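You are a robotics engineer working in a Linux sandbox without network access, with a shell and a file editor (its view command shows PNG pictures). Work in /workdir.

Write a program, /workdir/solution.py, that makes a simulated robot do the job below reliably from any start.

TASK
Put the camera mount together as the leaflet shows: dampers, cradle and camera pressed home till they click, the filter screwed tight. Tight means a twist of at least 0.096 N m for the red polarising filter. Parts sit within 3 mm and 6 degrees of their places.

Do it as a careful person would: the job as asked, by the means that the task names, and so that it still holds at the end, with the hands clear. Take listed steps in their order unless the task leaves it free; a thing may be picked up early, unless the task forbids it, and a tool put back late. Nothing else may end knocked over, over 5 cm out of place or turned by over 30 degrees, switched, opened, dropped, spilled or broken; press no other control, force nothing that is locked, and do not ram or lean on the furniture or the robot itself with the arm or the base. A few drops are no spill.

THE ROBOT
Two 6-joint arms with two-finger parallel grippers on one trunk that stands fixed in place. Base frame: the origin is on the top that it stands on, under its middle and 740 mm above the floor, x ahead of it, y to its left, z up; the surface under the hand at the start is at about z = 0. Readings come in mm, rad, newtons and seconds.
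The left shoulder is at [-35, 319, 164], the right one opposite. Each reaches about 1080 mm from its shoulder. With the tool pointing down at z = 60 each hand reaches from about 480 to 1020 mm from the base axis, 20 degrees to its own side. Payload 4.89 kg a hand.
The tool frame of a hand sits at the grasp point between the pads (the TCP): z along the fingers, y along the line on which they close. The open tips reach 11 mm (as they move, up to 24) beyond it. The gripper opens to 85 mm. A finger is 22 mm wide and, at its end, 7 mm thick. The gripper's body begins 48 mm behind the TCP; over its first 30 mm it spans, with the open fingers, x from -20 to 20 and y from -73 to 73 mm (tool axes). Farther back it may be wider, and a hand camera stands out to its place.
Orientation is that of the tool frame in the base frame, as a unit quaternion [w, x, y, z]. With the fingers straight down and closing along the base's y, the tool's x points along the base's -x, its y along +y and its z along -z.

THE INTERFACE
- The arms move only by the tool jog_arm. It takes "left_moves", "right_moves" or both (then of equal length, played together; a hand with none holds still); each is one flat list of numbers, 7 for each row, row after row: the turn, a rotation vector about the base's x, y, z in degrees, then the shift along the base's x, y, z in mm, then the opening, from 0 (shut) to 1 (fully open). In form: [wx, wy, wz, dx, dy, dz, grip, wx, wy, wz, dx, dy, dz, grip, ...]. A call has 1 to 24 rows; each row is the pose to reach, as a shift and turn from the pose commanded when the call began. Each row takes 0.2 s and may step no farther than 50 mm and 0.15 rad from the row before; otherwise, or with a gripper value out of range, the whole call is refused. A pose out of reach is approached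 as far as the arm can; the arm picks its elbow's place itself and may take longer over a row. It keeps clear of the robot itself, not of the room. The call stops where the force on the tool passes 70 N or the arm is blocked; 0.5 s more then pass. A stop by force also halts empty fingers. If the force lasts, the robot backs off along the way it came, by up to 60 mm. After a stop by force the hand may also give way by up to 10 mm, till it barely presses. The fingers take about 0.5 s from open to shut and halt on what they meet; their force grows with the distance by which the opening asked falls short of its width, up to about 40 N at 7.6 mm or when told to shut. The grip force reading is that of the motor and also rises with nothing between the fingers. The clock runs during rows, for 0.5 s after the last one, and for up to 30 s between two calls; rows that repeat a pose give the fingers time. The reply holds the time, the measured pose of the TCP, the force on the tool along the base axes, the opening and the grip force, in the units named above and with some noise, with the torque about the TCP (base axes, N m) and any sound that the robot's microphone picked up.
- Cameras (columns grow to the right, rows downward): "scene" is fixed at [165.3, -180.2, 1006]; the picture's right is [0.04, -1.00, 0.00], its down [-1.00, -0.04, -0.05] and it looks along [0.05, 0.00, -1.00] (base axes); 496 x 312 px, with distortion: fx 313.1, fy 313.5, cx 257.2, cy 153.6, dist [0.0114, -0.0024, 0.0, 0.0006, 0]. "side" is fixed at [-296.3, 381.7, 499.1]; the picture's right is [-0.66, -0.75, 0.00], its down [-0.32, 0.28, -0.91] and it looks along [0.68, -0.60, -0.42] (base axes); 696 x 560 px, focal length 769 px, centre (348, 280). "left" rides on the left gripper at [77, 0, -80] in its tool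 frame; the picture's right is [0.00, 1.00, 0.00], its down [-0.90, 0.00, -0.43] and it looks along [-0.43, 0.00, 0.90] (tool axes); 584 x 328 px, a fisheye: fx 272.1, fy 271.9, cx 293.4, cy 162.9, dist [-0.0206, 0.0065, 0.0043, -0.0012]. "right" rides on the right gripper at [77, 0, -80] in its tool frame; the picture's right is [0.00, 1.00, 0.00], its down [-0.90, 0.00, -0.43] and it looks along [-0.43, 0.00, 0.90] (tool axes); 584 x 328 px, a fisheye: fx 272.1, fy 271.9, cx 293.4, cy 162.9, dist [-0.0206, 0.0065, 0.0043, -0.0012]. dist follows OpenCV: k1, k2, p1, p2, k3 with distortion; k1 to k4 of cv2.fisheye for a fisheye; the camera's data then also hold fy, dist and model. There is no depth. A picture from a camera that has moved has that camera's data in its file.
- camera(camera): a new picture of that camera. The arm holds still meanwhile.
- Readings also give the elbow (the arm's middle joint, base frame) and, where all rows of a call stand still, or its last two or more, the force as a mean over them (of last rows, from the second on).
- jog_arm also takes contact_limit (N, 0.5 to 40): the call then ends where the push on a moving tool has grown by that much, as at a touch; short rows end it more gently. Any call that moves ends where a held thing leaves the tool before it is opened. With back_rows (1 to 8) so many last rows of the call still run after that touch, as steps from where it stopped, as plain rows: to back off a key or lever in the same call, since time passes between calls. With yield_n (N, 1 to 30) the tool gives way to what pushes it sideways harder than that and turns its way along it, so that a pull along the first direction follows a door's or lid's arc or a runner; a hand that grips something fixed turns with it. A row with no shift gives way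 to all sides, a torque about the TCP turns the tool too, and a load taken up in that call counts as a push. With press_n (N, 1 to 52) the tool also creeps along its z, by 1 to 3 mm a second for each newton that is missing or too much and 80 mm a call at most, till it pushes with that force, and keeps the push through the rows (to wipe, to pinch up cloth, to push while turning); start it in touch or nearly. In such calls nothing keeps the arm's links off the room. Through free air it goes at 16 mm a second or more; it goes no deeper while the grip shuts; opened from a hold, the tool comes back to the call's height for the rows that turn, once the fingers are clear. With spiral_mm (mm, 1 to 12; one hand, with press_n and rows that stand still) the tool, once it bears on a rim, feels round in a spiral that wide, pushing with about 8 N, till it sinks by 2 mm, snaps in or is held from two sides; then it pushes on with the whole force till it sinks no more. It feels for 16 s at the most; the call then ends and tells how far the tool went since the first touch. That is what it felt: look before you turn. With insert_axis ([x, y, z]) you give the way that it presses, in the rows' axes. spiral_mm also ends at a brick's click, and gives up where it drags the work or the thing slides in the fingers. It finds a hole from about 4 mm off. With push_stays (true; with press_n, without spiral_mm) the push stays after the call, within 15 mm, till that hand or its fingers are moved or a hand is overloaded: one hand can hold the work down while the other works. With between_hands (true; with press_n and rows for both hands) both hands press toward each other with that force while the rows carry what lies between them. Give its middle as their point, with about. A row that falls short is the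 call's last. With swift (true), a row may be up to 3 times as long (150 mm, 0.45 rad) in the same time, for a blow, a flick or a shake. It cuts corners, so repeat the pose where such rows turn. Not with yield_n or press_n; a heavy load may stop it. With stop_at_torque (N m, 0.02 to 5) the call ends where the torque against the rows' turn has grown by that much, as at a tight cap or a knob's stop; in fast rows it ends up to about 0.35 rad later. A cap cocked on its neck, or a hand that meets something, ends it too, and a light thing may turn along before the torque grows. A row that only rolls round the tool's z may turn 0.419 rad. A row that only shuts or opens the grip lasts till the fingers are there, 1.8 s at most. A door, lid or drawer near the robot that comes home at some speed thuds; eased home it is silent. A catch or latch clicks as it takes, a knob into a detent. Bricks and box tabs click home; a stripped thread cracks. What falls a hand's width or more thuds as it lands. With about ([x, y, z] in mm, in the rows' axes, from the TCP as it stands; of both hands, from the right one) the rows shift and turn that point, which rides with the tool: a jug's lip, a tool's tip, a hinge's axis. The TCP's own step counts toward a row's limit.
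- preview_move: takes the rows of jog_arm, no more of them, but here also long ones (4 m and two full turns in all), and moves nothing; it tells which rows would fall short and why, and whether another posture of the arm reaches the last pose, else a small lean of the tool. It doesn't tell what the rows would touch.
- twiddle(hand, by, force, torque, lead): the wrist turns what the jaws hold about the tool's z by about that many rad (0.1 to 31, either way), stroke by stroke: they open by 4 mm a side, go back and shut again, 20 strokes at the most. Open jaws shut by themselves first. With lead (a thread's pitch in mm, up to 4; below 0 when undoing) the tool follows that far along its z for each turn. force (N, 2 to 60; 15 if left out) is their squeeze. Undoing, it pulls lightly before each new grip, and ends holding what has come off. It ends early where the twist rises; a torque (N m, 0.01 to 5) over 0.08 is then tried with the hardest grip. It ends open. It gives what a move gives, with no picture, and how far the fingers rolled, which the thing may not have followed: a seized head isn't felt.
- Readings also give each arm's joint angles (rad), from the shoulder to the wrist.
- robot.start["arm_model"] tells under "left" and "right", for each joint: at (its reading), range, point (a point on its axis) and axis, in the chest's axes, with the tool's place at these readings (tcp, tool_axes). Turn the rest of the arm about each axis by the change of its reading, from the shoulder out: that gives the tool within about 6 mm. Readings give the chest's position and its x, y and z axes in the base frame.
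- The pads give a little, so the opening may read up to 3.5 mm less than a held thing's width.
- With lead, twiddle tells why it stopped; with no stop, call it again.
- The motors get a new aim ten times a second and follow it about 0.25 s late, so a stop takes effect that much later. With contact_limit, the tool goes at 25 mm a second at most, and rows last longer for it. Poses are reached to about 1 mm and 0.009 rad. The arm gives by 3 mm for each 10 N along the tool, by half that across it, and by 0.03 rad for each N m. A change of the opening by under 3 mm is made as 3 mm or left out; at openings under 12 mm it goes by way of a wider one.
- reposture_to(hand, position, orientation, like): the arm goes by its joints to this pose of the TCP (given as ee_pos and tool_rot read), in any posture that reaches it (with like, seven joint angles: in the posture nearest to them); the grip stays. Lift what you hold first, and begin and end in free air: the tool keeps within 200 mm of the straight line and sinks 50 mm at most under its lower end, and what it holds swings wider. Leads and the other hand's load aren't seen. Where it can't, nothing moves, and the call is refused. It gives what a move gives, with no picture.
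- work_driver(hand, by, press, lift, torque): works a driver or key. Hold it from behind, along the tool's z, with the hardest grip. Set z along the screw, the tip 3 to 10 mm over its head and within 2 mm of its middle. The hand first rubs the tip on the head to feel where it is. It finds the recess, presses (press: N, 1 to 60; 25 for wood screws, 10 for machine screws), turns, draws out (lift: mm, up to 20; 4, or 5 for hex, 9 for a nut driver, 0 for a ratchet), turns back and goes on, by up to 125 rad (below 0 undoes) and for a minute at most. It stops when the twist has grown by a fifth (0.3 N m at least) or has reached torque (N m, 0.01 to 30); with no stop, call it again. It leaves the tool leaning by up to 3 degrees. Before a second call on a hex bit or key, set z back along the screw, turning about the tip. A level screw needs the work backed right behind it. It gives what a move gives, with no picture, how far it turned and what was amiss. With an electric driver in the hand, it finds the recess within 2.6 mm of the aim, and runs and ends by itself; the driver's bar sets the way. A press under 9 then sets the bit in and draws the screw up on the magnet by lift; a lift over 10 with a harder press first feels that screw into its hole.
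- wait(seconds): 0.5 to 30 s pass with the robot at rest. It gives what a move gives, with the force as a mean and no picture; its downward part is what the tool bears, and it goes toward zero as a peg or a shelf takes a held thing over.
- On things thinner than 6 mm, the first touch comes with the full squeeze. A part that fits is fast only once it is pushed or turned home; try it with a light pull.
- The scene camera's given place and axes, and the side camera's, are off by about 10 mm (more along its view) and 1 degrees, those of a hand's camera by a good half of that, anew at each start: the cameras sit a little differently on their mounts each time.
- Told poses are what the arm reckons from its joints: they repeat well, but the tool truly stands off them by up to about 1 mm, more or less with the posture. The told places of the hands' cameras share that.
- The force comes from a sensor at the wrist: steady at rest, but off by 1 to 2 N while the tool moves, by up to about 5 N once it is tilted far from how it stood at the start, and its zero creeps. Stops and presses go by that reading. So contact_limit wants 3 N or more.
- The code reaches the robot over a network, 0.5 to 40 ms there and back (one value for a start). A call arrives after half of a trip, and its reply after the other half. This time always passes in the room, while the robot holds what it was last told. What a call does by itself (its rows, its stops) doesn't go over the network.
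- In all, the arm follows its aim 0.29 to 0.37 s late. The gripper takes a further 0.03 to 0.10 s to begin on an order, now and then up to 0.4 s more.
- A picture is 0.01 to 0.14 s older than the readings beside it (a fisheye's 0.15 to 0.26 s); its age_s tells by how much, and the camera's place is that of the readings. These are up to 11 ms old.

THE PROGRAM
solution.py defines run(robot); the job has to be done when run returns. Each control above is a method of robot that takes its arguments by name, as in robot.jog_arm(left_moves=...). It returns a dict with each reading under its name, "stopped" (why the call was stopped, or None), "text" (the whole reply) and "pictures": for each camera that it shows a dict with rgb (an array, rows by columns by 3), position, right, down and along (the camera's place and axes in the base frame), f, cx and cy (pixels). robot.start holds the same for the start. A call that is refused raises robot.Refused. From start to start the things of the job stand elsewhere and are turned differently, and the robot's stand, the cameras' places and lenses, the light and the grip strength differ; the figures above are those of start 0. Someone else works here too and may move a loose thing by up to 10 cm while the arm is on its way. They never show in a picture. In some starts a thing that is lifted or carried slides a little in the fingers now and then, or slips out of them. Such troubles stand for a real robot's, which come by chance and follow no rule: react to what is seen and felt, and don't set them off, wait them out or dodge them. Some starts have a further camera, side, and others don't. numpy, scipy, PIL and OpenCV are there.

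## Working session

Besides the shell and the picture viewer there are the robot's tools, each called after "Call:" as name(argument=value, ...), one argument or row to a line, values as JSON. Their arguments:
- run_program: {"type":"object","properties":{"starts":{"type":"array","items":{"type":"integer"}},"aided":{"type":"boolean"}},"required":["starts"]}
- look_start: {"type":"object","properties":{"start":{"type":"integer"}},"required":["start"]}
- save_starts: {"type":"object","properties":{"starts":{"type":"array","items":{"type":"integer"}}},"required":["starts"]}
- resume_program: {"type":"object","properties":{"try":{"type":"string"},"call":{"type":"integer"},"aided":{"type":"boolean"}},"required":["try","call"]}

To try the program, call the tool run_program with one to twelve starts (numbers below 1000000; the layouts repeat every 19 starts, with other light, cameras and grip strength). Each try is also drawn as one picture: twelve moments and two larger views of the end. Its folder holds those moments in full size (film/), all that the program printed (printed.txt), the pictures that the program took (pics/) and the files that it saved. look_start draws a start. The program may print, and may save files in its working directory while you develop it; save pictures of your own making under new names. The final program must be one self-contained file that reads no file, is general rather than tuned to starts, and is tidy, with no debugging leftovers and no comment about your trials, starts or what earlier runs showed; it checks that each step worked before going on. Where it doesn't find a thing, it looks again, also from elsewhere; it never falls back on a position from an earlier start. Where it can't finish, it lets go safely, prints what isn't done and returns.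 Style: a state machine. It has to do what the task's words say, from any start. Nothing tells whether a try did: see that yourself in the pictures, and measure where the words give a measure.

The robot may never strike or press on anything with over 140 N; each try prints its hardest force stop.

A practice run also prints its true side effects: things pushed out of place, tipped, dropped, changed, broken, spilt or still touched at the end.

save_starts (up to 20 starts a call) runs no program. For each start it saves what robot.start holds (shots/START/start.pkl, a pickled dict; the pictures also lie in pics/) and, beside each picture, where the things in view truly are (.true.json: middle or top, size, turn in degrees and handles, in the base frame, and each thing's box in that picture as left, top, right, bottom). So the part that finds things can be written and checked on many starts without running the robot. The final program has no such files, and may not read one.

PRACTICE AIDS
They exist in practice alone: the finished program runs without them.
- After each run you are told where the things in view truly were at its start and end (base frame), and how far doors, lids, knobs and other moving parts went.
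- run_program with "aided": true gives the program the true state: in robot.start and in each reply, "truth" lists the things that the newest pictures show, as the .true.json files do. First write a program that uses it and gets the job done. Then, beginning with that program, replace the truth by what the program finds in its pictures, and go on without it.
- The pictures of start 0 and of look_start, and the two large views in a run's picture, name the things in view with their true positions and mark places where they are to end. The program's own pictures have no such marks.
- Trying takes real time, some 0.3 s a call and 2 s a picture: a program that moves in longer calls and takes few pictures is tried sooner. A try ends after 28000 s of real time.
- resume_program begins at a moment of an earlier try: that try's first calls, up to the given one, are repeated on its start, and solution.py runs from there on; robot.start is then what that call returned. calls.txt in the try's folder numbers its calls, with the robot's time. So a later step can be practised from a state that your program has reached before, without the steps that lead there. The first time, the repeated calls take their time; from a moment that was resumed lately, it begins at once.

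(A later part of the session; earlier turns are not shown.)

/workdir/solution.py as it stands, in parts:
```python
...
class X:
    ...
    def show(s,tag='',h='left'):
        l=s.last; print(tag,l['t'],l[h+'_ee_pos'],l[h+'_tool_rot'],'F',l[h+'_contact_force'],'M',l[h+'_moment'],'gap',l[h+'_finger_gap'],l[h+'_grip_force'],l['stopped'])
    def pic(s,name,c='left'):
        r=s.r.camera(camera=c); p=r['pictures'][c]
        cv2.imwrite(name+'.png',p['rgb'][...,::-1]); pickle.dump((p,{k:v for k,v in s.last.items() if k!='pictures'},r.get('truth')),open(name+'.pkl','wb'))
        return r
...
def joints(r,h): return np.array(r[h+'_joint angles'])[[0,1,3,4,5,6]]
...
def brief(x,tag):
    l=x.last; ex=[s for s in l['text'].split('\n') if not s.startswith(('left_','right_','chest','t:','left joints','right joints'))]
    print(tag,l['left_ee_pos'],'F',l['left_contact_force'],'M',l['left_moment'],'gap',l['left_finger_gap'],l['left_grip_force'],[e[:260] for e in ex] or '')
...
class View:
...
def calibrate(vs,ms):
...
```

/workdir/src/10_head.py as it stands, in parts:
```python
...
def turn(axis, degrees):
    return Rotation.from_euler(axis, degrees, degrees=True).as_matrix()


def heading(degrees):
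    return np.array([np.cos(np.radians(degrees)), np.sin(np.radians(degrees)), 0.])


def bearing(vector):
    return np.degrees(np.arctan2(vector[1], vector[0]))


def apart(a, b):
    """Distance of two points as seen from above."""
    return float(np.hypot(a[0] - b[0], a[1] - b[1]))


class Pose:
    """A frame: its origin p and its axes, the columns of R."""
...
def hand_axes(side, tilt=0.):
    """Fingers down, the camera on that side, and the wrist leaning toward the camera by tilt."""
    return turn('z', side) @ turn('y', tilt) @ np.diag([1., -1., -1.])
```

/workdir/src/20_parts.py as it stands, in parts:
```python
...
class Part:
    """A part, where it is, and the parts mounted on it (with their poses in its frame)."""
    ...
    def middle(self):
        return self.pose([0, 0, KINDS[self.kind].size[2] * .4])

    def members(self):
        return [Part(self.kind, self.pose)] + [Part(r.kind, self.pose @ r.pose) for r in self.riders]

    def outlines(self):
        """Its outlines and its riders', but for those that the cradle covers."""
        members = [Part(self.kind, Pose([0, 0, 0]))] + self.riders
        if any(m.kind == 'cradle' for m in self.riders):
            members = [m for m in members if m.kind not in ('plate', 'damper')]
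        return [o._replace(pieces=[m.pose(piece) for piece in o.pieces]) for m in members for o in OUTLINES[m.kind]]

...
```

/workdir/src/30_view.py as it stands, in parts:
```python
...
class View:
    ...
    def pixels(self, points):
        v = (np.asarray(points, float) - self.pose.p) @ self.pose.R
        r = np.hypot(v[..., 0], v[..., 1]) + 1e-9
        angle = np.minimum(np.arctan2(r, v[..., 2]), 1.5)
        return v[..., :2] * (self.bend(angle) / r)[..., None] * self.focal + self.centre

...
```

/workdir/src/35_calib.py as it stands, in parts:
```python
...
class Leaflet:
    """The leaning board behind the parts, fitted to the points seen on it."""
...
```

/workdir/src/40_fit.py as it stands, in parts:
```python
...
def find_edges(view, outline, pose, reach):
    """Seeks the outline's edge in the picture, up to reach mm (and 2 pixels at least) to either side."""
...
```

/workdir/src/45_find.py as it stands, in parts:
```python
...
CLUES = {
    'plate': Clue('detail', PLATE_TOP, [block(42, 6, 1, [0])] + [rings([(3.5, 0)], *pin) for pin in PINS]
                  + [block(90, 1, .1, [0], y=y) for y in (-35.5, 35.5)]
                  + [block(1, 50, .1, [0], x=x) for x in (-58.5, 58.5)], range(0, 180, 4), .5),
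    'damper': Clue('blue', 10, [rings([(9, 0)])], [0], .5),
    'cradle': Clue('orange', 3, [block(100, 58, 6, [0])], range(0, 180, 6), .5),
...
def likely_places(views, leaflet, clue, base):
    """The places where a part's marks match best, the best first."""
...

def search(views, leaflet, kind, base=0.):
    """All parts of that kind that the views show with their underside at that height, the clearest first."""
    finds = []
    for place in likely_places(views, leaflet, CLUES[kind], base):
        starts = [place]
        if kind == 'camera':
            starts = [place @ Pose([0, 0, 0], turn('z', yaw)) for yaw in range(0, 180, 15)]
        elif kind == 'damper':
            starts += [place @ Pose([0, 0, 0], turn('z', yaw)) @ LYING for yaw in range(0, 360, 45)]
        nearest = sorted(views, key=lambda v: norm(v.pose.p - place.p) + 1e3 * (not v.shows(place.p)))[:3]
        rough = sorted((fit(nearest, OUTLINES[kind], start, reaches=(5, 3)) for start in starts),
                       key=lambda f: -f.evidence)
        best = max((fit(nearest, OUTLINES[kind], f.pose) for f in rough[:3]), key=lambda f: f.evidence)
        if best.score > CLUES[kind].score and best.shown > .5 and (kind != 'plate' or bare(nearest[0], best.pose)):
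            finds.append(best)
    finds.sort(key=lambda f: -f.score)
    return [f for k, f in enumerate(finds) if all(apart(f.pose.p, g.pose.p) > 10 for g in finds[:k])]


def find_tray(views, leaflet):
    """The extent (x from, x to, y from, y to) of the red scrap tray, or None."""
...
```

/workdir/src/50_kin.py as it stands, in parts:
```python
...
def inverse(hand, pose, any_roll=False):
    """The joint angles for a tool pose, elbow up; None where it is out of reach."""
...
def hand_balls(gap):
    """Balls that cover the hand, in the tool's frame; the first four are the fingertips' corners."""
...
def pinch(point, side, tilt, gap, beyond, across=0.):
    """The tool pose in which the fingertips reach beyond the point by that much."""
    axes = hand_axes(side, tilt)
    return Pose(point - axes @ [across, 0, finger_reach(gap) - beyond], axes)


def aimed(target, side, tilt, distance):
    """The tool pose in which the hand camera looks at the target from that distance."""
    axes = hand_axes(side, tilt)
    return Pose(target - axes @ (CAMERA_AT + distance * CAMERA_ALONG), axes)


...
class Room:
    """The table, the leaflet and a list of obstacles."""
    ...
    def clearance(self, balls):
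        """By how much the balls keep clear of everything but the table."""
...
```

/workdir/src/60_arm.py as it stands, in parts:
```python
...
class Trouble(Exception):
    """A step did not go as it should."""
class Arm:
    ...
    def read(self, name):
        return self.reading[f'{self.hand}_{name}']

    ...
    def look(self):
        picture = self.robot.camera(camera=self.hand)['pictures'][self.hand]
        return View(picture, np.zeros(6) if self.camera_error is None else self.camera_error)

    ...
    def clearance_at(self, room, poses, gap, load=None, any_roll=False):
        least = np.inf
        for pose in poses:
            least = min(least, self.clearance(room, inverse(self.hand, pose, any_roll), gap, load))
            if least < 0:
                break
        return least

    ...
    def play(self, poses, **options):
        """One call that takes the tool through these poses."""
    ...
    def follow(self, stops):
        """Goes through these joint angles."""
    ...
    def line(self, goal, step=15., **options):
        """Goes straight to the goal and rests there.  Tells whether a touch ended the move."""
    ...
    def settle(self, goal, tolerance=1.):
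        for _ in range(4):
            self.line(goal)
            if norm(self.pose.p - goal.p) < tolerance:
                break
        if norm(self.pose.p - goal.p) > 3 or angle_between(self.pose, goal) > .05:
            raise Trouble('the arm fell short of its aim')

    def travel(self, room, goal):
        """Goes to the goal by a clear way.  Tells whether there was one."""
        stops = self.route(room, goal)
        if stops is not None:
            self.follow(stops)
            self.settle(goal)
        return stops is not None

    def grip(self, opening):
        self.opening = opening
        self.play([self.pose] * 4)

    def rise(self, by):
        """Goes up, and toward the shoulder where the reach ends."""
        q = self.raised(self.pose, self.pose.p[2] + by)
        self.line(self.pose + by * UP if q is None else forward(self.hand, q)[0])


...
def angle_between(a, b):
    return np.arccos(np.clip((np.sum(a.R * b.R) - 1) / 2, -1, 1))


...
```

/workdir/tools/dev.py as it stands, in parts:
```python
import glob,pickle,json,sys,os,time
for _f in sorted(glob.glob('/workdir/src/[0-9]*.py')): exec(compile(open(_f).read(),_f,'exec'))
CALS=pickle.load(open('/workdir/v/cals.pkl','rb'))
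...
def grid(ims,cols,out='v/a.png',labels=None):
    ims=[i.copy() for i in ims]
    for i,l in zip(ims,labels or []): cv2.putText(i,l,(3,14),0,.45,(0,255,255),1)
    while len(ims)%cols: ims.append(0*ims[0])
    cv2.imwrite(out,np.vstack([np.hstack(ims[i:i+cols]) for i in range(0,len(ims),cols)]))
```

```bash
cd /workdir && python - <<'EOF'
p='/workdir/src/45_find.py'; s=open(p).read()
s=s.replace('''def search(views, leaflet, kind, base=0.):
    """All parts of that kind that the views show with their underside at that height, the clearest first."""
    finds = []
    for place in likely_places(views, leaflet, CLUES[kind], base):
        starts = [place]
''','''def search(views, leaflet, kind, base=0., plate=None):
    """All parts of that kind that the views show at that height, or on the plate; the clearest first."""
    finds = []
    for place in likely_places(views, leaflet, CLUES[kind], base):
        if plate and np.all(abs(plate.inverse()(place.p)[:2]) < (57, 34)):
            place = place + PLATE_TOP * UP
        starts = [place]
''')
open(p,'w').write(s)
EOF
cat > src/70_job.py <<'EOF'
# ---------------------------------------------------------------- the job

# Hand poses (TCP, camera side, tilt) from which the table and the leaflet are surveyed.
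SURVEY = [((295, -170, 328), 180, -20), ((333, -92, 322), 110, 0), ((290, -182, 317), 20, -20),
          ((334, -217, 315), 250, -5), ((296, -170, 205), 180, 28), ((375, -157, 175), 140, 0),
          ((300, -330, 220), 110, -5)]
CLOSER_LOOKS = [(x, y) for y in (-120, -280, 30, -430) for x in (280, 420, 140)]
SPOTS = [(x, y) for x in range(170, 411, 20) for y in range(-310, -29, 20)]
SNUG, TIGHT = .1, .14     # N m
MOST_TROUBLES, MOST_GRASPS = 14, 50

# A way to take a part: the tool's pose, the tilt with which to set it down, and what is to follow.
Grasp = namedtuple('Grasp', 'pose tilt purpose')


class Job:
    """A state machine: each state is a method that returns the next one."""

    def __init__(self, robot):
        self.robot = robot
        self.left, self.right = Arm(robot, 'left'), Arm(robot, 'right')
        self.arm = self.left
        self.leaflet, self.furniture = None, list(ROBOT_STAND)
        self.mount = Part('plate', None)
        self.loose = []
        self.part = self.grasp = self.seat = None
        self.troubles = self.grasps = self.pushes = 0

    def run(self):
        state = self.prepare
        while state:
            try:
                state = state()
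            except (Trouble, self.robot.Refused) as trouble:
                print('Trouble:', trouble)
                self.troubles += 1
                state = self.recover if self.troubles < MOST_TROUBLES else self.give_up

    # -- what is known

    @property
    def steps_left(self):
        return STEPS[len(self.mount.riders):]

    def room(self, without=None, arm=None):
        """What an arm has to keep clear of."""
        idle = self.right if (arm or self.arm) is self.left else self.left
        q = RIGHT_PARKED if idle is self.right else inverse('left', LEFT_ASIDE)
        balls = [(Pose(ball[:3]), (0, 0, 0), ball[3] + 20) for ball in idle.balls(q, 85)]
        parts = [p for p in [self.mount, *self.loose] if p.pose and p is not without]
        return Room(self.leaflet, self.furniture + balls, parts)

    def missing(self, kind):
        if kind == 'plate':
            return self.mount.pose is None
        return not any(part.kind == kind for part in self.loose)

    def find_mount(self, views):
        """Finds the plate, or the top part that hides it."""
        top = self.mount.riders[-1].kind if len(self.mount.riders) > len(PINS) else 'plate'
        for find in search(views, self.leaflet, top, KINDS[top].seat)[:1]:
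            turns = (Pose([*find.pose.p[:2], 0], turn('z', find.pose.yaw + yaw)) for yaw in (0, 180))
            return max((fit(views, self.mount.outlines(), pose) for pose in turns), key=lambda f: f.evidence).pose
        return None

    def find_loose(self, views, kind):
        """The poses of the parts of that kind in the views, but for the mounted ones."""
        mounted = [m for m in self.mount.members() if m.kind == kind] if self.mount.pose else []
        finds = search(views, self.leaflet, kind, plate=self.mount.pose)
        return [f.pose for f in finds if all(apart(Part(kind, f.pose).middle, m.middle) > 13 for m in mounted)]

    def take_stock(self, views):
        """Adds the parts that the views show to those that are known."""
        self.mount.pose = self.mount.pose or self.find_mount(views)
        for kind in dict.fromkeys(kind for kind, _ in self.steps_left):
            for pose in self.find_loose(views, kind):
                known, part = [p for p in self.loose if p.kind == kind], Part(kind, pose)
                if len(known) < sum(k == kind for k, _ in self.steps_left) and all(
                        apart(p.middle, part.middle) > 15 for p in known):
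                    self.loose.append(part)

    # -- looking

    def view_of(self, target, side, nearest=165):
        """A picture of the target from a clear viewpoint, as near and as close to that side as may be."""
        room = self.room()
        options = sorted(itertools.product((0, 50, 120, 200), (0, -15, 15, -30, 30), range(-180, 180, 30)),
                         key=lambda o: o[0] / 50 + abs(o[1] + 3) / 15 + abs(o[2]) / 100)
        for farther, tilt, swing in options:
            if self.arm.travel(room, aimed(target, side + swing, tilt, nearest + farther)):
                return self.arm.look()
        return None

    def locate(self, part, side):
        """Looks at a part from close by, follows it if it has been moved, and notes its pose."""
        others = [p for p in self.loose if p.kind == part.kind and p is not part]
        misses = 0
        for _ in range(6):
            aim = part.middle
            view = self.view_of(aim, side + 70 * misses, (175 if part is self.mount else 165) + 40 * misses)
            if view is None:
                break
            if part is self.mount:
                found = fit([view], part.outlines(), part.pose)
                poses = [found.pose if found.score > .5 else self.find_mount([view])]
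            else:
                poses = self.find_loose([view], part.kind)
            seen = [Part(part.kind, pose) for pose in poses if pose]
            seen = [s for s in seen if apart(s.middle, aim) < min([130] + [apart(s.middle, p.middle) for p in others])]
            if seen:
                part.pose = min(seen, key=lambda s: apart(s.middle, aim)).pose
                if apart(part.middle, aim) < 20:
                    return view
            else:
                misses += 1
                if misses == 3:
                    break
        raise Trouble(f'the {part.kind} is not to be seen where it was')

    # -- planning

    def ways_to_take(self, part):
        """Groups of grasps, the most useful group first."""
        kind = KINDS[part.kind]
        if part.lying:
            stub, barrel = bearing(part.pose.R[:, 2]), part.pose([0, 0, 9])

            def grasp(side, tilt):
                beyond = (7.9 - 12 * abs(np.sin(np.radians(tilt)))) / np.cos(np.radians(tilt))
                return pinch(barrel, side, tilt, kind.width, min(beyond, 7), -1)

            for tilt in (20, 15, 10):
                yield [Grasp(grasp(stub, tilt), min(-45, tilt - 63), 'stand')]
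            for lean in (0, 10, 20):
                yield [Grasp(grasp(stub + yaw, tilt), tilt, 'move') for yaw in (0, 180) for tilt in {lean, -lean}]
        else:
            for lean in (0, 10, 20, 30):
                point = part.pose([0, 0, kind.tips + 11 * np.sin(np.radians(lean))])
                purpose = 'move' if lean or part is self.mount else 'mount'
                yield [Grasp(pinch(point, part.pose.yaw + yaw, tilt, kind.width, 0), tilt, purpose)
                       for yaw in kind.alike for tilt in {lean, -lean}]

    def above(self, part, grasp):
        """The pose from which the fingers go down round the part."""
        top = max(member.points()[:, 2].max() for member in part.members())
        return grasp.pose + (top + 12 - grasp.pose([0, 0, 23])[2]) * UP

    def best_grasp(self, arm, part, room):
        def merit(grasp):
            clear = arm.clearance_at(room, [grasp.pose, self.above(part, grasp)], KINDS[part.kind].opening)
            if clear < 0:
                return -np.inf
            roll = inverse(arm.hand, grasp.pose)[5]
            return min(clear, 12) - abs(roll - arm.joints[5]) - .5 * roll ** 2

        for group in self.ways_to_take(part):
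            best = max(group, key=merit)
            if merit(best) > -np.inf:
                return best if arm is self.left else best._replace(tilt=tilt_of(best.pose), purpose='move')
        return None

    def roomy(self, plate):
        """Whether the left hand can work all round a mount that stands there."""
        room = self.room(arm=self.left, without=self.mount)
        poses = [Pose(plate([0, 0, 100]), hand_axes(side)) for side in range(0, 360, 30)]
        poses += [Pose(plate([*pin, z]), hand_axes(plate.yaw + bearing(pin) + 180)) for pin in PINS for z in (70, 130)]
        return self.left.clearance_at(room, poses, 55, any_roll=True) > 3

    def places_to_put(self):
        """Tool poses that put the load down at a free spot, the nearest spots first; and how it will then lie."""
        arm, load, room = self.arm, self.arm.load, self.room()
        corners = np.vstack([hand_balls(KINDS[load.kind].width)[:4, :3], load.middle])
        here = arm.pose(load.middle)
        spots = sorted(SPOTS, key=lambda spot: apart(spot, here))
        for space, spot, swing in itertools.product((28, 16), spots, (0, 30, -30, 60, -60, 90, -90, 135, -135, 180)):
            axes = hand_axes(arm.side + swing, self.grasp.tilt)
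            body = np.vstack([piece for o in load.outlines() for piece in o.pieces] + [[0, 0, 0]])
            lowest = min((load.pose(body) @ axes.T)[:, 2].min(), (corners @ axes.T)[:, 2].min() - 7)
            put = Pose(np.r_[spot - (axes @ load.middle)[:2], -lowest], axes)
            lies = put @ load.pose
            after = Part(load.kind, Pose([*lies.p[:2], 0]) if self.grasp.purpose == 'stand' else lies)
            points = after.points()
            if room.clearance(np.c_[points, np.full(len(points), space)]) < 0:
                continue
            if arm.clearance_at(room, [put, put + 30 * UP], KINDS[load.kind].opening) < 3:
                continue
            if self.roomy(lies) if load.kind == 'plate' else self.handy(after, room):
                yield put, after.pose

    def handy(self, part, room):
        """Whether the left hand can go on with a part that lies so."""
        grasp = self.best_grasp(self.left, part, self.room(arm=self.left))
        return grasp is not None and grasp.purpose != 'move'

    def sweep(self, room, tool):
        """How far, up to half a turn, the hand can roll clockwise from that pose."""
        for angle in range(0, 181, 15):
            if self.arm.clearance_at(room, [Pose(tool.p, turn('z', -angle) @ tool.R)], KINDS['filter'].opening) < 0:
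                return angle - 15
        return 180

    def seats(self):
        """The poses on the mount that the load can be brought to, the best first."""
        name, offset = self.steps_left[0]
        kind, room, rated = KINDS[name], self.room(), []
        for yaw in kind.alike:
            seat = Pose([*offset, kind.seat], turn('z', yaw))
            tool = self.mount.pose @ seat @ self.arm.load.pose.inverse()
            if self.arm.clearance_at(room, [self.viewpoint(tool)], kind.width, self.arm.load) < 0:
                continue
            if self.arm.clearance_at(self.room(without=self.mount), [tool, tool + 40 * UP], kind.opening) < 0:
                continue
            merit = -abs(inverse('left', tool)[5] - self.arm.joints[5])
            if name == 'damper':
                merit += 20 * heading(tool.yaw) @ heading(bearing(self.mount.pose.p - tool.p))
            elif name == 'filter':
                merit += self.sweep(self.room(without=self.mount), tool)
            rated.append((merit, yaw, seat))
        return [seat for _, _, seat in sorted(rated, reverse=True)]

    def viewpoint(self, seated):
        """The pose from which the load and its seat are both in the picture."""
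        kind = KINDS[self.arm.load.kind]
        return seated + ((kind.lead + 10) * UP - kind.step_back * heading(seated.yaw))

    # -- actions that several states share

    def use(self, arm):
        """Gets the other arm out of the way, and this one ready."""
        if arm is self.arm:
            return
        if not self.arm.travel(self.room(), LEFT_ASIDE if self.arm is self.left else READY['right']):
            raise Trouble(f'the {self.arm.hand} arm finds no way back')
        self.arm = arm
        if arm is self.left:
            self.right.follow([RIGHT_UPRIGHT, RIGHT_PARKED])
        else:
            self.right.follow([RIGHT_UPRIGHT, inverse('right', READY['right'])])
            if arm.camera_error is None:
                self.overview()

    def overview(self):
        """Pictures of the whole table.  The first ones that an arm takes also calibrate its camera."""
        arm, room, views = self.arm, self.room(), []
        arm.grip(85)
        for position, side, tilt in SURVEY:
            shift = (60, -80, 0) if arm is self.right else np.zeros(3)
            if arm.travel(room, Pose(position, hand_axes(side + 25 * self.troubles * (not self.leaflet), tilt)) + shift):
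                views.append(arm.look())
        if len(views) < 4:
            raise Trouble('too few viewpoints are in reach')
        if arm.camera_error is None:
            error, points = calibrate(views)
            leaflet = self.leaflet or Leaflet(points)
            if len(points) < 60 or not leaflet.found:
                raise Trouble('the pictures show too little to calibrate the camera')
            arm.camera_error = error
            if not self.leaflet:
                self.leaflet = leaflet
                tray = find_tray(views, leaflet)
                self.furniture += [box(*tray, 26, 3)] if tray else []
                self.furniture.append(box(180, 700, (tray[2] if tray else 110) + 125, 700, 130, 10))
        return views

    def let_go(self, opening, rise):
        self.arm.load = None
        self.arm.grip(opening)
        self.arm.rise(rise)

    def load_pose(self, view):
        """Measures how the load sits in the fingers."""
        arm = self.arm
        found = fit([view], OUTLINES[arm.load.kind], arm.pose @ arm.load.pose, (4, 1, .5, 0, .01, .01), arm.pose.R)
        if found.score < .4:
            raise Trouble(f'the {arm.load.kind} does not sit in the fingers as it should')
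        return arm.pose.inverse() @ found.pose

    # -- states

    def prepare(self):
        self.left.line(Pose([*self.left.pose.p[:2], LEFT_ASIDE.p[2]], LEFT_ASIDE.R), 40)
        self.left.line(LEFT_ASIDE, 40)
        self.right.follow([RIGHT_UPRIGHT + [max(self.right.joints[0], -.3), 0, 0, 0, 0, 0], RIGHT_PARKED])
        return self.survey

    def survey(self):
        self.use(self.left)
        views = self.overview()
        self.mount.pose, self.loose = None, []
        self.take_stock(views)
        if not self.missing('plate'):
            self.locate(self.mount, self.arm.side)
        return self.choose

    def seek(self):
        """Goes over the table from nearer by for what the survey did not show."""
        for x, y in CLOSER_LOOKS:
            view = self.view_of(np.array([x, y, 0.]), 150 + 50 * self.troubles, 270)
            if view:
                self.take_stock([view])
            if not self.missing('plate') and not self.missing(self.steps_left[0][0]):
                return self.choose
        raise Trouble(f'the {"plate" if self.missing("plate") else self.steps_left[0][0]} is nowhere to be seen')

    def choose(self):
        if not self.steps_left:
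            return self.finish
        self.use(self.left)
        kind = self.steps_left[0][0]
        if self.missing('plate') or self.missing(kind):
            return self.seek
        if not self.roomy(self.mount.pose):
            self.part = self.mount
            return self.take

        def effort(part):
            grasp = self.best_grasp(self.left, part, self.room(without=part))
            rank = ('mount', 'stand', 'move').index(grasp.purpose) if grasp else 3
            return rank, apart(part.middle, self.mount.middle)

        self.part = min((part for part in self.loose if part.kind == kind), key=effort)
        return self.take

    def take(self):
        part, kind = self.part, KINDS[self.part.kind]
        self.grasps += 1
        if self.grasps > MOST_GRASPS:
            return self.give_up
        for arm in (self.left, self.right):
            grasp = self.best_grasp(arm, part, self.room(part, arm))
            if grasp or arm is self.left:
                self.use(arm)
                arm.grip(85)
                self.locate(part, grasp.pose.yaw if grasp else arm.side)
                grasp = self.best_grasp(arm, part, self.room(part))
            if grasp:
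                break
        else:
            raise Trouble(f'neither hand can get at the {part.kind}')
        arm.grip(kind.opening)
        if not arm.travel(self.room(), self.above(part, grasp)):
            raise Trouble(f'there is no clear way to the {part.kind}')
        arm.line(grasp.pose, 4, contact_limit=5)
        found = fit([arm.look()], part.outlines(), part.pose)
        if arm.pose.p[2] > grasp.pose.p[2] + 2.5 or found.score < .3 or apart(found.pose.p, part.pose.p) > 4:
            raise Trouble(f'the {part.kind} is not between the fingers')
        arm.grip(0)
        if not -6 < arm.read('finger_gap') - kind.width < 2:
            raise Trouble(f'the fingers did not close on the {part.kind} as they should')
        pose = part.pose if part.lying else Pose(part.pose.p, turn('z', grasp.pose.yaw))
        if part is self.mount:
            pose = part.pose
        held = Pose(arm.pose.p, grasp.pose.R).inverse() @ pose
        held.p[1] = 0
        self.grasp, self.pushes, arm.load = grasp, 0, Part(part.kind, held, part.riders)
        self.loose = [p for p in self.loose if p is not part]
        part.pose = None
        arm.rise(15)
        return self.align if grasp.purpose == 'mount' else self.set_down

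    def set_down(self):
        arm, part = self.arm, self.part
        for put, pose in itertools.islice(self.places_to_put(), 12):
            if arm.travel(self.room(), put + 14 * UP):
                break
        else:
            raise Trouble(f'there is no free spot for the {part.kind}')
        arm.line(put + -5 * UP, 1.5, contact_limit=3.5)
        if arm.pose.p[2] > put.p[2] + 7:
            raise Trouble(f'something is in the way under the {part.kind}')
        part.pose = pose
        if part is not self.mount:
            self.loose.append(part)
        self.let_go(KINDS[part.kind].opening, 15 + max(m.points()[:, 2].max() for m in part.members()))
        if part is self.mount:
            self.use(self.left)
            self.locate(self.mount, self.arm.side)
        return self.choose

    def align(self):
        """Brings the load over its seat, with both measured in one picture."""
        arm, kind = self.arm, KINDS[self.arm.load.kind]
        for self.seat in self.seats():
            if arm.travel(self.room(), self.viewpoint(self.mount.pose @ self.seat @ arm.load.pose.inverse())):
                break
        else:
            raise Trouble(f'there is no clear way to the seat of the {arm.load.kind}')
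        view = arm.look()
        found = fit([view], self.mount.outlines(), self.mount.pose, (3, 3, 0, 0, 0, .03), reaches=(3, 2, 1, 1))
        if found.score < .3:
            raise Trouble('the mount is not where it was')
        self.mount.pose = found.pose
        arm.load.pose = self.load_pose(view)
        self.seated = self.mount.pose @ self.seat @ arm.load.pose.inverse()
        arm.line(self.seated + (kind.lead + 10) * UP)
        arm.settle(self.seated + (kind.lead + 3) * UP, .25)
        return self.screw if arm.load.kind == 'filter' else self.press

    def press(self):
        arm, name = self.arm, self.arm.load.kind
        kind = KINDS[name]
        self.pushes += 1
        arm.line(arm.pose + -(kind.lead + 5 + .35 * kind.push) * UP, 1, contact_limit=kind.push)
        if clicked(arm.reading):
            self.mount.riders.append(Part(name, self.seat))
            self.let_go(kind.opening, kind.size[2] - kind.tips + 12)
            return self.inspect
        if self.pushes < 3:
            arm.rise(kind.lead + 10)
            return self.align
        raise Trouble(f'the {name} does not go home')

    def inspect(self):
        """Checks that the part mounted last sits in its place, and where the mount now stands."""
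        self.arm.grip(85)
        view = self.locate(self.mount, self.arm.side)
        rider = self.mount.members()[-1]
        found = fit([view], OUTLINES[rider.kind], rider.pose)
        if found.score < .35 or apart(found.pose.p, rider.pose.p) > 3:
            self.mount.riders.pop()
            raise Trouble(f'the {rider.kind} is not in its place')
        return self.choose

    def screw(self):
        arm, kind = self.arm, KINDS['filter']
        axis = self.mount.pose.p
        arm.line(arm.pose + -(kind.lead + 6) * UP, 1, contact_limit=4)
        start, room = arm.pose, self.room(without=self.mount)
        stroke, turned, snug = self.sweep(room, start), 0., False
        for _ in range(20):
            angle, step = (min(stroke, 46), 2) if snug else (stroke, 8)
            before = arm.pose
            poses = [Pose(before.p, turn('z', -a) @ before.R) for a in np.r_[step:angle:step, angle]]
            stopped = arm.play(poses, press_n=kind.push, stop_at_torque=TIGHT if snug else SNUG,
                               about=[*(axis - before.p)[:2].tolist(), 0.])
            turned += np.degrees(angle_between(before, arm.pose))
            if stopped and snug:
                self.mount.riders.append(Part('filter', self.seat))
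                self.let_go(kind.opening, 30)
                return self.inspect
            snug = stopped
            load, arm.load = arm.load, None
            height = arm.pose.p[2]
            arm.grip(kind.opening)
            arm.line(Pose([*arm.pose.p[:2], height], turn('z', (start.yaw - arm.side) % 360 / 2) @ arm.pose.R))
            arm.settle(Pose([*axis[:2], height], start.R), .4)
            arm.grip(0)
            arm.load = load
        raise Trouble('the filter does not come tight')

    def recover(self):
        """Gets the hand empty and clear, and starts anew from a survey."""
        arm = self.arm
        if arm.load:
            arm.rise(20)
            self.set_down()
        else:
            self.let_go(max(arm.opening, arm.read('finger_gap') + 20) if arm.opening < 60 else arm.opening, 50)
        return self.survey

    def finish(self):
        self.arm.travel(self.room(), READY['left'])
        print('The camera mount is put together.')

    def give_up(self):
        print('Not done:', ', '.join(kind for kind, _ in self.steps_left))


def tilt_of(tool):
    return np.degrees(np.arctan2(-tool.R[2, 0], -tool.R[2, 2]))


def clicked(reading):
    return any(line.startswith('heard') and ('snap' in line or 'click' in line) for line in reading['text'].split('\n'))


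def run(robot):
    Job(robot).run()
EOF
cat > tools/debug.py <<'EOF'


# ======== development hooks (not part of the final program)
import pickle as _pk, time as _tm, traceback as _tb, sys as _sys
_LOG = open('log.txt', 'w'); _N = [0]; _JOB = [None]; _STATE = ['']
def _log(*a):
    print(*a, file=_LOG); _LOG.flush()
def _r(v, n=1): return np.round(np.asarray(v, float), n).tolist()
_play = Arm.play
def _play2(self, poses, **o):
    try: return _play(self, poses, **o)
    finally:
        _N[0] += 1; l = self.reading
        ex = [s[:150] for s in l['text'].split('\n') if not s.startswith(('left_', 'right_', 'chest', 't:', 'left joints', 'right joints'))]
        if o or ex or self.opening == 0 and len(poses) == 4 and not self.load:
            _log(f'   #{_N[0]} t{l["t"]}', self.hand[0], {k: v for k, v in o.items() if k != 'about'}, self.read('ee_pos'), round(self.side), 'aim', _r(poses[-1].p), 'F', self.read('contact_force'), 'Mz', self.read('moment')[2], 'gap', self.read('finger_gap'), self.read('grip_force'), ex or '')
Arm.play = _play2
_look = Arm.look
def _look2(self):
    r = self.robot.camera(camera=self.hand); _N[0] += 1; p = r['pictures'][self.hand]; j = _JOB[0]
    def pp(x): return None if x is None else (x.p, x.R)
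    _pk.dump(dict(picture=p, cal=self.camera_error, truth=r.get('truth'), tool=pp(self.pose), hand=self.hand, state=_STATE[0], t=self.reading['t'],
                  load=self.load and (self.load.kind, pp(self.load.pose)), mount=pp(j.mount.pose), riders=[(x.kind, pp(x.pose)) for x in j.mount.riders],
                  part=j.part and (j.part.kind, pp(j.part.pose)), leaflet=j.leaflet and j.leaflet.__dict__), open(f'look{_N[0]:03d}.pkl', 'wb'))
    _log(f'   #{_N[0]} look', self.hand[0], _r(self.pose.p, 0), round(self.side), round(tilt_of(self.pose)))
    return View(p, np.zeros(6) if self.camera_error is None else self.camera_error)
Arm.look = _look2
_fit = fit
def fit(views, outlines, start, *a, **k):
    f = _fit(views, outlines, start, *a, **k); who = _sys._getframe(1).f_code.co_name
    if who not in ('<genexpr>', 'search'):
        d = f.pose.p - start.p; w = Rotation.from_matrix(f.pose.R @ start.R.T).as_rotvec(degrees=True)
        if len(a) > 1: d, w = a[1].T @ d, a[1].T @ w
        _log(f'      fit {who}/{outlines[0].channel}', _r(f.pose.p), 'd', _r(d), 'w', _r(w), f'score {f.score:.2f} shown {f.shown:.2f}')
    return f
def _wrap(name):
    f = getattr(Job, name)
    def g(self):
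        _STATE[0] = name; _log(f'{name} {self.part.kind if self.part else ""} t{self.arm.reading["t"]} cpu{_tm.process_time():.0f}')
        try: r = f(self)
        except Exception as e:
            _log('  !!', repr(e))
            if not isinstance(e, Trouble): _log(_tb.format_exc())
            raise
        if name == 'survey': _log('   cal', _r(self.left.camera_error, 3), [(p.kind[:3], _r(p.middle[:2], 0), 'L' * int(p.lying)) for p in [self.mount] + self.loose if p.pose])
        if name == 'take' and self.grasp: _log('   grasp', self.arm.hand, self.grasp.purpose, round(tilt_of(self.grasp.pose)), self.grasp.tilt)
        return r
    setattr(Job, name, g)
for _n in STATES: _wrap(_n)
def run(robot):
    _JOB[0] = Job(robot); _JOB[0].run(); print('grasps', _JOB[0].grasps, 'calls', _N[0])
EOF
cat > tools/build.sh <<'EOF'
#!/bin/bash
cd /workdir; cat src/[0-9]*.py > solution.py
if [ "$1" != final ]; then echo "STATES='prepare survey seek choose take set_down align press push_home inspect screw unscrew recover finish give_up'.split(); STATES=[s for s in STATES if hasattr(Job,s)]" >> solution.py; cat tools/debug.py >> solution.py; fi
python -m pyflakes solution.py 2>/dev/null | head; python -c "import ast;ast.parse(open('solution.py').read())"; wc -l solution.py
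EOF
chmod +x tools/build.sh; tools/build.sh; python -c "
exec(open('tools/dev.py').read()); print(tilt_of(Pose([0,0,0],hand_axes(40,20))))"
```

```text
1284 solution.py
19.999999999999996
```

Call:
run_program(
  starts=[10],
  aided=true,
)

```text
start 10: the program ran to its end; ended at 119 s after 52 calls; force stops 0; side effects: mount base is still touched; picture: runs/014_start10/film.png
truly, at the start (base frame, mm): mount plate middle [361.0, -113.0, 8.0], turned 126.0 degrees; blue rubber damper middle [363.0, 25.0, 8.0], turned -86.0 degrees; blue rubber damper middle [156.0, 8.0, 8.0], turned 129.0 degrees; blue rubber damper middle [487.0, -306.0, 8.0], turned -176.0 degrees; blue rubber damper middle [419.0, 21.0, 8.0], turned 22.0 degrees; orange camera cradle middle [374.0, -366.0, 7.0], turned -114.0 degrees; white survey camera middle [174.0, -64.0, 23.0], turned 84.0 degrees; red polarising filter middle [194.0, -237.0, 6.0], turned 64.0 degrees; camera mount leaflet middle [633.0, -161.0, 133.0], turned -90.0 degrees; thruster leaflet middle [632.0, 350.0, 133.0], turned -90.0 degrees; scrap tray middle [368.0, 150.0, 12.0], turned 0.0 degrees; yellow spinner cone middle [338.0, 350.0, 116.0], turned -90.0 degrees; knurled propeller nut middle [338.0, 350.0, 96.0], turned -90.0 degrees; blue clamp washer middle [338.0, 350.0, 85.0], turned -90.0 degrees; new propeller middle [338.0, 350.0, 76.0], turned -90.0 degrees
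truly, at the end (base frame, mm): mount plate middle [361.0, -112.0, 283.0], turned 126.0 degrees; blue rubber damper middle [363.0, 25.0, 8.0], turned -86.0 degrees; blue rubber damper middle [156.0, 8.0, 8.0], turned 129.0 degrees; blue rubber damper middle [487.0, -306.0, 8.0], turned -176.0 degrees; blue rubber damper middle [419.0, 21.0, 8.0], turned 22.0 degrees; orange camera cradle middle [374.0, -366.0, 7.0], turned -114.0 degrees; white survey camera middle [174.0, -64.0, 23.0], turned 84.0 degrees; red polarising filter middle [194.0, -237.0, 6.0], turned 64.0 degrees; camera mount leaflet middle [633.0, -161.0, 133.0], turned -90.0 degrees; scrap tray middle [368.0, 150.0, 12.0], turned 0.0 degrees
Trouble: there is no free spot for the plate
Trouble: there is no free spot for the plate
Trouble: there is no free spot for the plate
Trouble: there is no free spot for the plate
Trouble: there is no free spot for the plate
Trouble: there is no free spot for the plate
Trouble: there is no free spot for the plate
Trouble: there is no free spot for the plate
Trouble: there is no free spot for the plate
Trouble: there is no free spot for the plate
Trouble: there is no free spot for the plate
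Trouble: there is no free spot for the plate
Trouble: there is no free spot for the plate
Trouble: there is no free spot for the plate
Not done: damper, damper, damper, damper, cradle, camera, filter
grasps 1 calls 52
```

```bash
cd /workdir && cat > tools/sub.py <<'EOF'
import glob,sys
def sub(*pairs):
    files={f:open(f).read() for f in sorted(glob.glob('/workdir/src/[0-9]*.py'))}
    for a,b in zip(pairs[::2],pairs[1::2]):
        hits=[f for f,s in files.items() if a in s]
        if len(hits)!=1 or files[hits[0]].count(a)!=1: print('!!! NO UNIQUE MATCH',len(hits),a[:90]); continue
        files[hits[0]]=files[hits[0]].replace(a,b)
    for f,s in files.items(): open(f,'w').write(s)
EOF
python - <<'EOF'
import sys; sys.path.insert(0,'tools'); from sub import sub
sub("""               box(60, 60, 420, 420, 175, 72), box(60, 60, -420, -420, 175, 95),
               box(-900, 170, -1200, -570, 2000, 15)]""","""               box(-900, 170, -1200, -570, 2000, 15)]""",
"""        parts = [p for p in [self.mount, *self.loose] if p.pose and p is not without]
        return Room(self.leaflet, self.furniture + balls, parts)""","""        x, y, z = SHOULDER * MIRROR[idle.hand]
        parts = [p for p in [self.mount, *self.loose] if p.pose and p is not without]
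        return Room(self.leaflet, [*self.furniture, *balls, box(x, x, y, y, z + 10, 90)], parts)""",
"    roll = 0. if any_roll else np.arctan2(x @ np.cross(z, link), -x @ link)\n","    roll = np.arctan2(x @ np.cross(z, link), -x @ link)\n",
"    return q if np.all((JOINT_LOW <= q) & (q <= JOINT_HIGH)) else None","    return q if np.all(((JOINT_LOW <= q) & (q <= JOINT_HIGH))[:5 if any_roll else 6]) else None")
EOF
tools/build.sh
```

```text
1284 solution.py
```

Call:
run_program(
  starts=[10],
  aided=true,
)

```text
start 10: the program ran to its end; ended at 1144 s after 706 calls; force stops 0; side effects: mount damper3 is still touched; picture: runs/015_start10/film.png
truly, at the start (base frame, mm): mount plate middle [361.0, -113.0, 8.0], turned 126.0 degrees; blue rubber damper middle [363.0, 25.0, 8.0], turned -86.0 degrees; blue rubber damper middle [156.0, 8.0, 8.0], turned 129.0 degrees; blue rubber damper middle [487.0, -306.0, 8.0], turned -176.0 degrees; blue rubber damper middle [419.0, 21.0, 8.0], turned 22.0 degrees; orange camera cradle middle [374.0, -366.0, 7.0], turned -114.0 degrees; white survey camera middle [174.0, -64.0, 23.0], turned 84.0 degrees; red polarising filter middle [194.0, -237.0, 6.0], turned 64.0 degrees; camera mount leaflet middle [633.0, -161.0, 133.0], turned -90.0 degrees; thruster leaflet middle [632.0, 350.0, 133.0], turned -90.0 degrees; scrap tray middle [368.0, 150.0, 12.0], turned 0.0 degrees; yellow spinner cone middle [338.0, 350.0, 116.0], turned -90.0 degrees; knurled propeller nut middle [338.0, 350.0, 96.0], turned -90.0 degrees; blue clamp washer middle [338.0, 350.0, 85.0], turned -90.0 degrees; new propeller middle [338.0, 350.0, 76.0], turned -90.0 degrees
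truly, at the end (base frame, mm): mount plate middle [362.0, -113.0, 8.0], turned 126.0 degrees; blue rubber damper middle [403.0, -134.0, 22.0], turned -67.0 degrees; blue rubber damper middle [156.0, 8.0, 8.0], turned 129.0 degrees; blue rubber damper middle [487.0, -306.0, 8.0], turned -176.0 degrees; blue rubber damper middle [370.0, -159.0, 40.0], turned -16.0 degrees; orange camera cradle middle [374.0, -366.0, 7.0], turned -114.0 degrees; white survey camera middle [174.0, -64.0, 23.0], turned 84.0 degrees; red polarising filter middle [194.0, -237.0, 6.0], turned 64.0 degrees; camera mount leaflet middle [633.0, -161.0, 133.0], turned -90.0 degrees; scrap tray middle [368.0, 150.0, 12.0], turned 0.0 degrees
Trouble: the damper does not sit in the fingers as it should
Trouble: the damper does not sit in the fingers as it should
Trouble: the damper does not sit in the fingers as it should
Trouble: the damper does not sit in the fingers as it should
Trouble: the damper does not sit in the fingers as it should
Trouble: the damper does not sit in the fingers as it should
Trouble: the damper does not sit in the fingers as it should
Trouble: the damper does not sit in the fingers as it should
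Trouble: the damper does not sit in the fingers as it should
Trouble: the damper does not sit in the fingers as it should
Trouble: the damper does not sit in the fingers as it should
Trouble: the damper does not sit in the fingers as it should
Trouble: the damper does not sit in the fingers as it should
Trouble: the damper does not sit in the fingers as it should
Not done: damper, damper, damper, cradle, camera, filter
grasps 17 calls 706
```

```bash
cd /workdir; d=$(ls -d runs/* | tail -1); wc -l $d/log.txt; cut -c1-220 $d/log.txt | head -75
```

```text
415 runs/015_start10/log.txt
prepare  t0.0 cpu0
survey  t4.2 cpu0
   #8 look l [295.0, -170.0, 328.0] 180 -20
   #11 look l [333.0, -92.0, 322.0] 110 0
   #14 look l [290.0, -182.0, 317.0] 20 -20
   #18 look l [334.0, -217.0, 314.0] -110 -5
   #21 look l [296.0, -171.0, 205.0] 180 28
   #24 look l [375.0, -157.0, 175.0] 140 0
   #27 look l [300.0, -330.0, 220.0] 110 -5
   #30 look l [361.0, -114.0, 84.0] 110 0
      fit locate/light [361.0, -112.4, 0.0] d [1.0, 0.6, 0.0] w [0.0, 0.0, 0.2] score 0.67 shown 1.00
   cal [-0.351, -4.552, -9.757, -0.003, -0.005, 0.005] [('pla', [361.0, -112.0], ''), ('dam', [420.0, 22.0], 'L'), ('dam', [152.0, 11.0], 'L'), ('dam', [484.0, -305.0], 'L'), ('dam', [361.0, 22.0], 'L'), ('cra', [374.0, 
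choose  t56.1 cpu7
take damper t56.1 cpu7
   #34 look l [362.0, 16.0, 77.0] 91 0
   #38 t67.7 l {'contact_limit': 5} [362.7, 30.3, 26.5] 95 aim [362.5, 29.8, 26.3] F [0.3, 1.2, 0.4] Mz -0.01 gap 35.8 0.0 
   #39 look l [363.0, 30.0, 26.0] 95 20
      fit take/blue [364.0, 14.3, 8.4] d [0.1, 1.1, 0.0] w [0.0, -0.0, -0.7] score 0.55 shown 0.93
   #40 t69.5 l {} [362.7, 30.3, 26.5] 95 aim [362.7, 30.3, 26.5] F [0.5, 1.6, 0.2] Mz -0.01 gap 12.5 40.0 
   grasp left stand 20 -45
set_down damper t71.0 cpu7
   #44 t78.8 l {'contact_limit': 3.5} [411.6, -43.2, 26.3] 95 aim [411.2, -43.5, 21.3] F [-0.7, -0.7, 2.0] Mz -0.05 gap 12.5 39.3 ["stopped in row 13 (left hand): the force on the tool changed by as much as was asked; th
choose damper t82.2 cpu7
take damper t82.2 cpu7
   #50 look l [413.0, -40.0, 79.0] 120 0
   #54 t95.0 l {'contact_limit': 5} [411.5, -35.8, 28.0] 121 aim [411.3, -35.9, 28.0] F [0.4, 0.2, 0.2] Mz 0.01 gap 35.8 0.0 
   #55 look l [412.0, -36.0, 28.0] 121 0
      fit take/blue [411.9, -36.2, 0.0] d [0.6, -0.2, 0.0] w [0.0, 0.0, 0.5] score 0.57 shown 0.61
   #56 t97.0 l {} [411.4, -35.8, 28.9] 121 aim [411.5, -35.8, 28.0] F [-0.3, 0.4, 0.2] Mz 0.01 gap 16.6 40.0 
   grasp left mount 0 0
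align damper t98.3 cpu8
   #60 look l [402.0, -133.0, 55.0] 156 0
      fit align/light [361.6, -112.0, 0.0] d [0.6, 0.4, 0.0] w [0.0, 0.0, -0.0] score 0.55 shown 0.89
      fit load_pose/blue [403.4, -132.7, 26.0] d [-1.0, 0.8, -0.0] w [-0.0, 0.0, 0.0] score 0.64 shown 0.21
press damper t108.1 cpu8
   #66 t113.4 l {'contact_limit': 25} [401.3, -133.6, 36.3] 156 aim [401.2, -133.1, 27.2] F [-4.3, 4.9, 21.1] Mz 0.0 gap 16.6 39.8 ['heard: snap']
inspect damper t117.7 cpu8
   #72 look l [363.0, -113.0, 84.0] 156 0
      fit locate/light [361.6, -111.8, 0.0] d [0.0, 0.2, 0.0] w [0.0, 0.0, -0.4] score 0.53 shown 1.00
      fit inspect/blue [401.9, -132.4, 9.0] d [-0.8, 0.2, 0.0] w [0.0, 0.0, -13.1] score 0.77 shown 1.00
choose damper t122.2 cpu8
take damper t122.2 cpu8
   #76 look l [425.0, 24.0, 77.0] -158 0
   #80 t134.4 l {'contact_limit': 5} [414.3, 20.4, 26.5] -158 aim [414.4, 20.5, 26.3] F [-0.8, 0.4, 0.6] Mz -0.02 gap 36.5 0.0 
   #81 look l [414.0, 20.0, 26.0] -158 20
      fit take/blue [428.1, 25.4, 8.4] d [-1.7, -1.3, 0.0] w [0.0, 0.0, -2.4] score 0.55 shown 0.30
   #82 t136.1 l {} [414.3, 20.4, 26.5] -158 aim [414.3, 20.4, 26.5] F [-0.9, 0.2, 0.7] Mz -0.01 gap 12.5 39.9 
   grasp left stand 20 -45
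set_down damper t137.6 cpu8
   #86 t145.7 l {'contact_limit': 3.5} [418.5, -19.4, 25.0] -128 aim [418.5, -19.2, 21.0] F [1.7, 0.8, 1.4] Mz -0.02 gap 12.5 39.7 ["stopped in row 12 (left hand): the force on the tool changed by as much as was asked; t
choose damper t149.1 cpu8
take damper t149.1 cpu8
   #92 look l [418.0, -25.0, 79.0] -165 0
   #96 t162.3 l {'contact_limit': 5} [413.2, -23.6, 28.0] -175 aim [413.2, -24.7, 28.0] F [0.0, 0.2, 0.5] Mz 0.01 gap 35.5 0.0 
   #97 look l [413.0, -24.0, 28.0] -175 0
      fit take/blue [413.6, -24.5, 0.0] d [0.5, 0.2, 0.0] w [0.0, 0.0, 7.1] score 0.81 shown 1.00
   #98 t164.1 l {} [413.2, -24.5, 28.3] -175 aim [413.2, -23.6, 28.0] F [-0.3, 0.2, 0.4] Mz 0.01 gap 16.6 39.9 
   grasp left mount 0 0
align damper t165.6 cpu9
   #102 look l [369.0, -157.0, 54.0] 96 0
      fit align/light [362.0, -113.0, 0.0] d [0.4, -1.2, 0.0] w [0.0, 0.0, 0.1] score 0.54 shown 0.89
      fit load_pose/blue [369.0, -157.2, 25.7] d [0.0, 0.0, 0.0] w [0.0, 0.0, 0.0] score 0.00 shown 0.00
  !! Trouble('the damper does not sit in the fingers as it should')
recover damper t170.5 cpu9
set_down damper t172.0 cpu9
   #106 t178.5 l {'contact_limit': 3.5} [310.5, -170.3, 26.4] 126 aim [310.0, -170.0, 23.3] F [-0.2, 0.2, 1.0] Mz 0.02 gap 16.3 39.3 ["stopped in row 13 (left hand): the force on the tool changed by as much as was asked;
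survey damper t181.9 cpu9
   #112 look l [295.0, -171.0, 328.0] 180 -20
   #115 look l [333.0, -92.0, 322.0] 110 0
   #118 look l [290.0, -182.0, 317.0] 20 -20
   #122 look l [334.0, -217.0, 315.0] -110 -5
   #126 look l [296.0, -170.0, 206.0] -180 28
   #129 look l [375.0, -157.0, 175.0] 140 0
   #132 look l [301.0, -330.0, 220.0] 110 -5
   #135 look l [362.0, -115.0, 85.0] 110 0
```

```bash
cd /workdir && cat >> tools/dev.py <<'EOF'
def look(run,n):
    d=pickle.load(open(glob.glob(f'/workdir/runs/{run}*')[0]+f'/look{n:03d}.pkl' if isinstance(n,int) else n,'rb'))
    v=View(d['picture'],d['cal'] if d['cal'] is not None else np.zeros(6)); v.d=d; v.truth=d['truth']; v.tool=Pose(*d['tool'])
    v.mount=Part('plate',d['mount'] and Pose(*d['mount']),[Part(k,Pose(*p)) for k,p in d['riders']])
    v.load=d['load'] and Part(d['load'][0],v.tool@Pose(*d['load'][1])); v.part=d['part'] and d['part'][1] and Part(d['part'][0],Pose(*d['part'][1]))
    v.leaflet=None
    if d['leaflet']: v.leaflet=Leaflet.__new__(Leaflet); v.leaflet.__dict__.update(d['leaflet'])
    return v
def draw(v,parts,box=(152,432,90,328),sc=2,mask=True):
    im=cv2.resize((255*(v.rgb[...,::-1]/255.)**.7).astype(np.uint8),None,fx=sc,fy=sc,interpolation=cv2.INTER_CUBIC)
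    if mask: cv2.drawContours(im,cv2.findContours(cv2.resize(v.fingers,None,fx=sc,fy=sc,interpolation=0),cv2.RETR_LIST,cv2.CHAIN_APPROX_NONE)[0],-1,(0,200,255),1)
    for p in parts:
        if not p or not p.pose: continue
        for o in p.outlines():
            e,_=find_edges(v,o,p.pose,1)
            if not len(e.points): continue
            for a,b,w in zip(v.pixels(p.pose(e.points)),v.pixels(e.found),e.weight):
                cv2.circle(im,tuple(((a+.5)*sc-.5).round().astype(int)),1,(0,255,0) if w>.5 else (0,0,255),-1)
    return im[int(box[2]*sc):int(box[3]*sc),int(box[0]*sc):int(box[1]*sc)]
EOF
python - <<'EOF'
exec(open('tools/dev.py').read())
vs=[look('015',n) for n in (39,55,60,81,102,72)]
grid([draw(v,[v.load or v.part,v.mount],(152,432,60,300),1.7) for v in vs],3)
EOF
```

```text
(no output)
```

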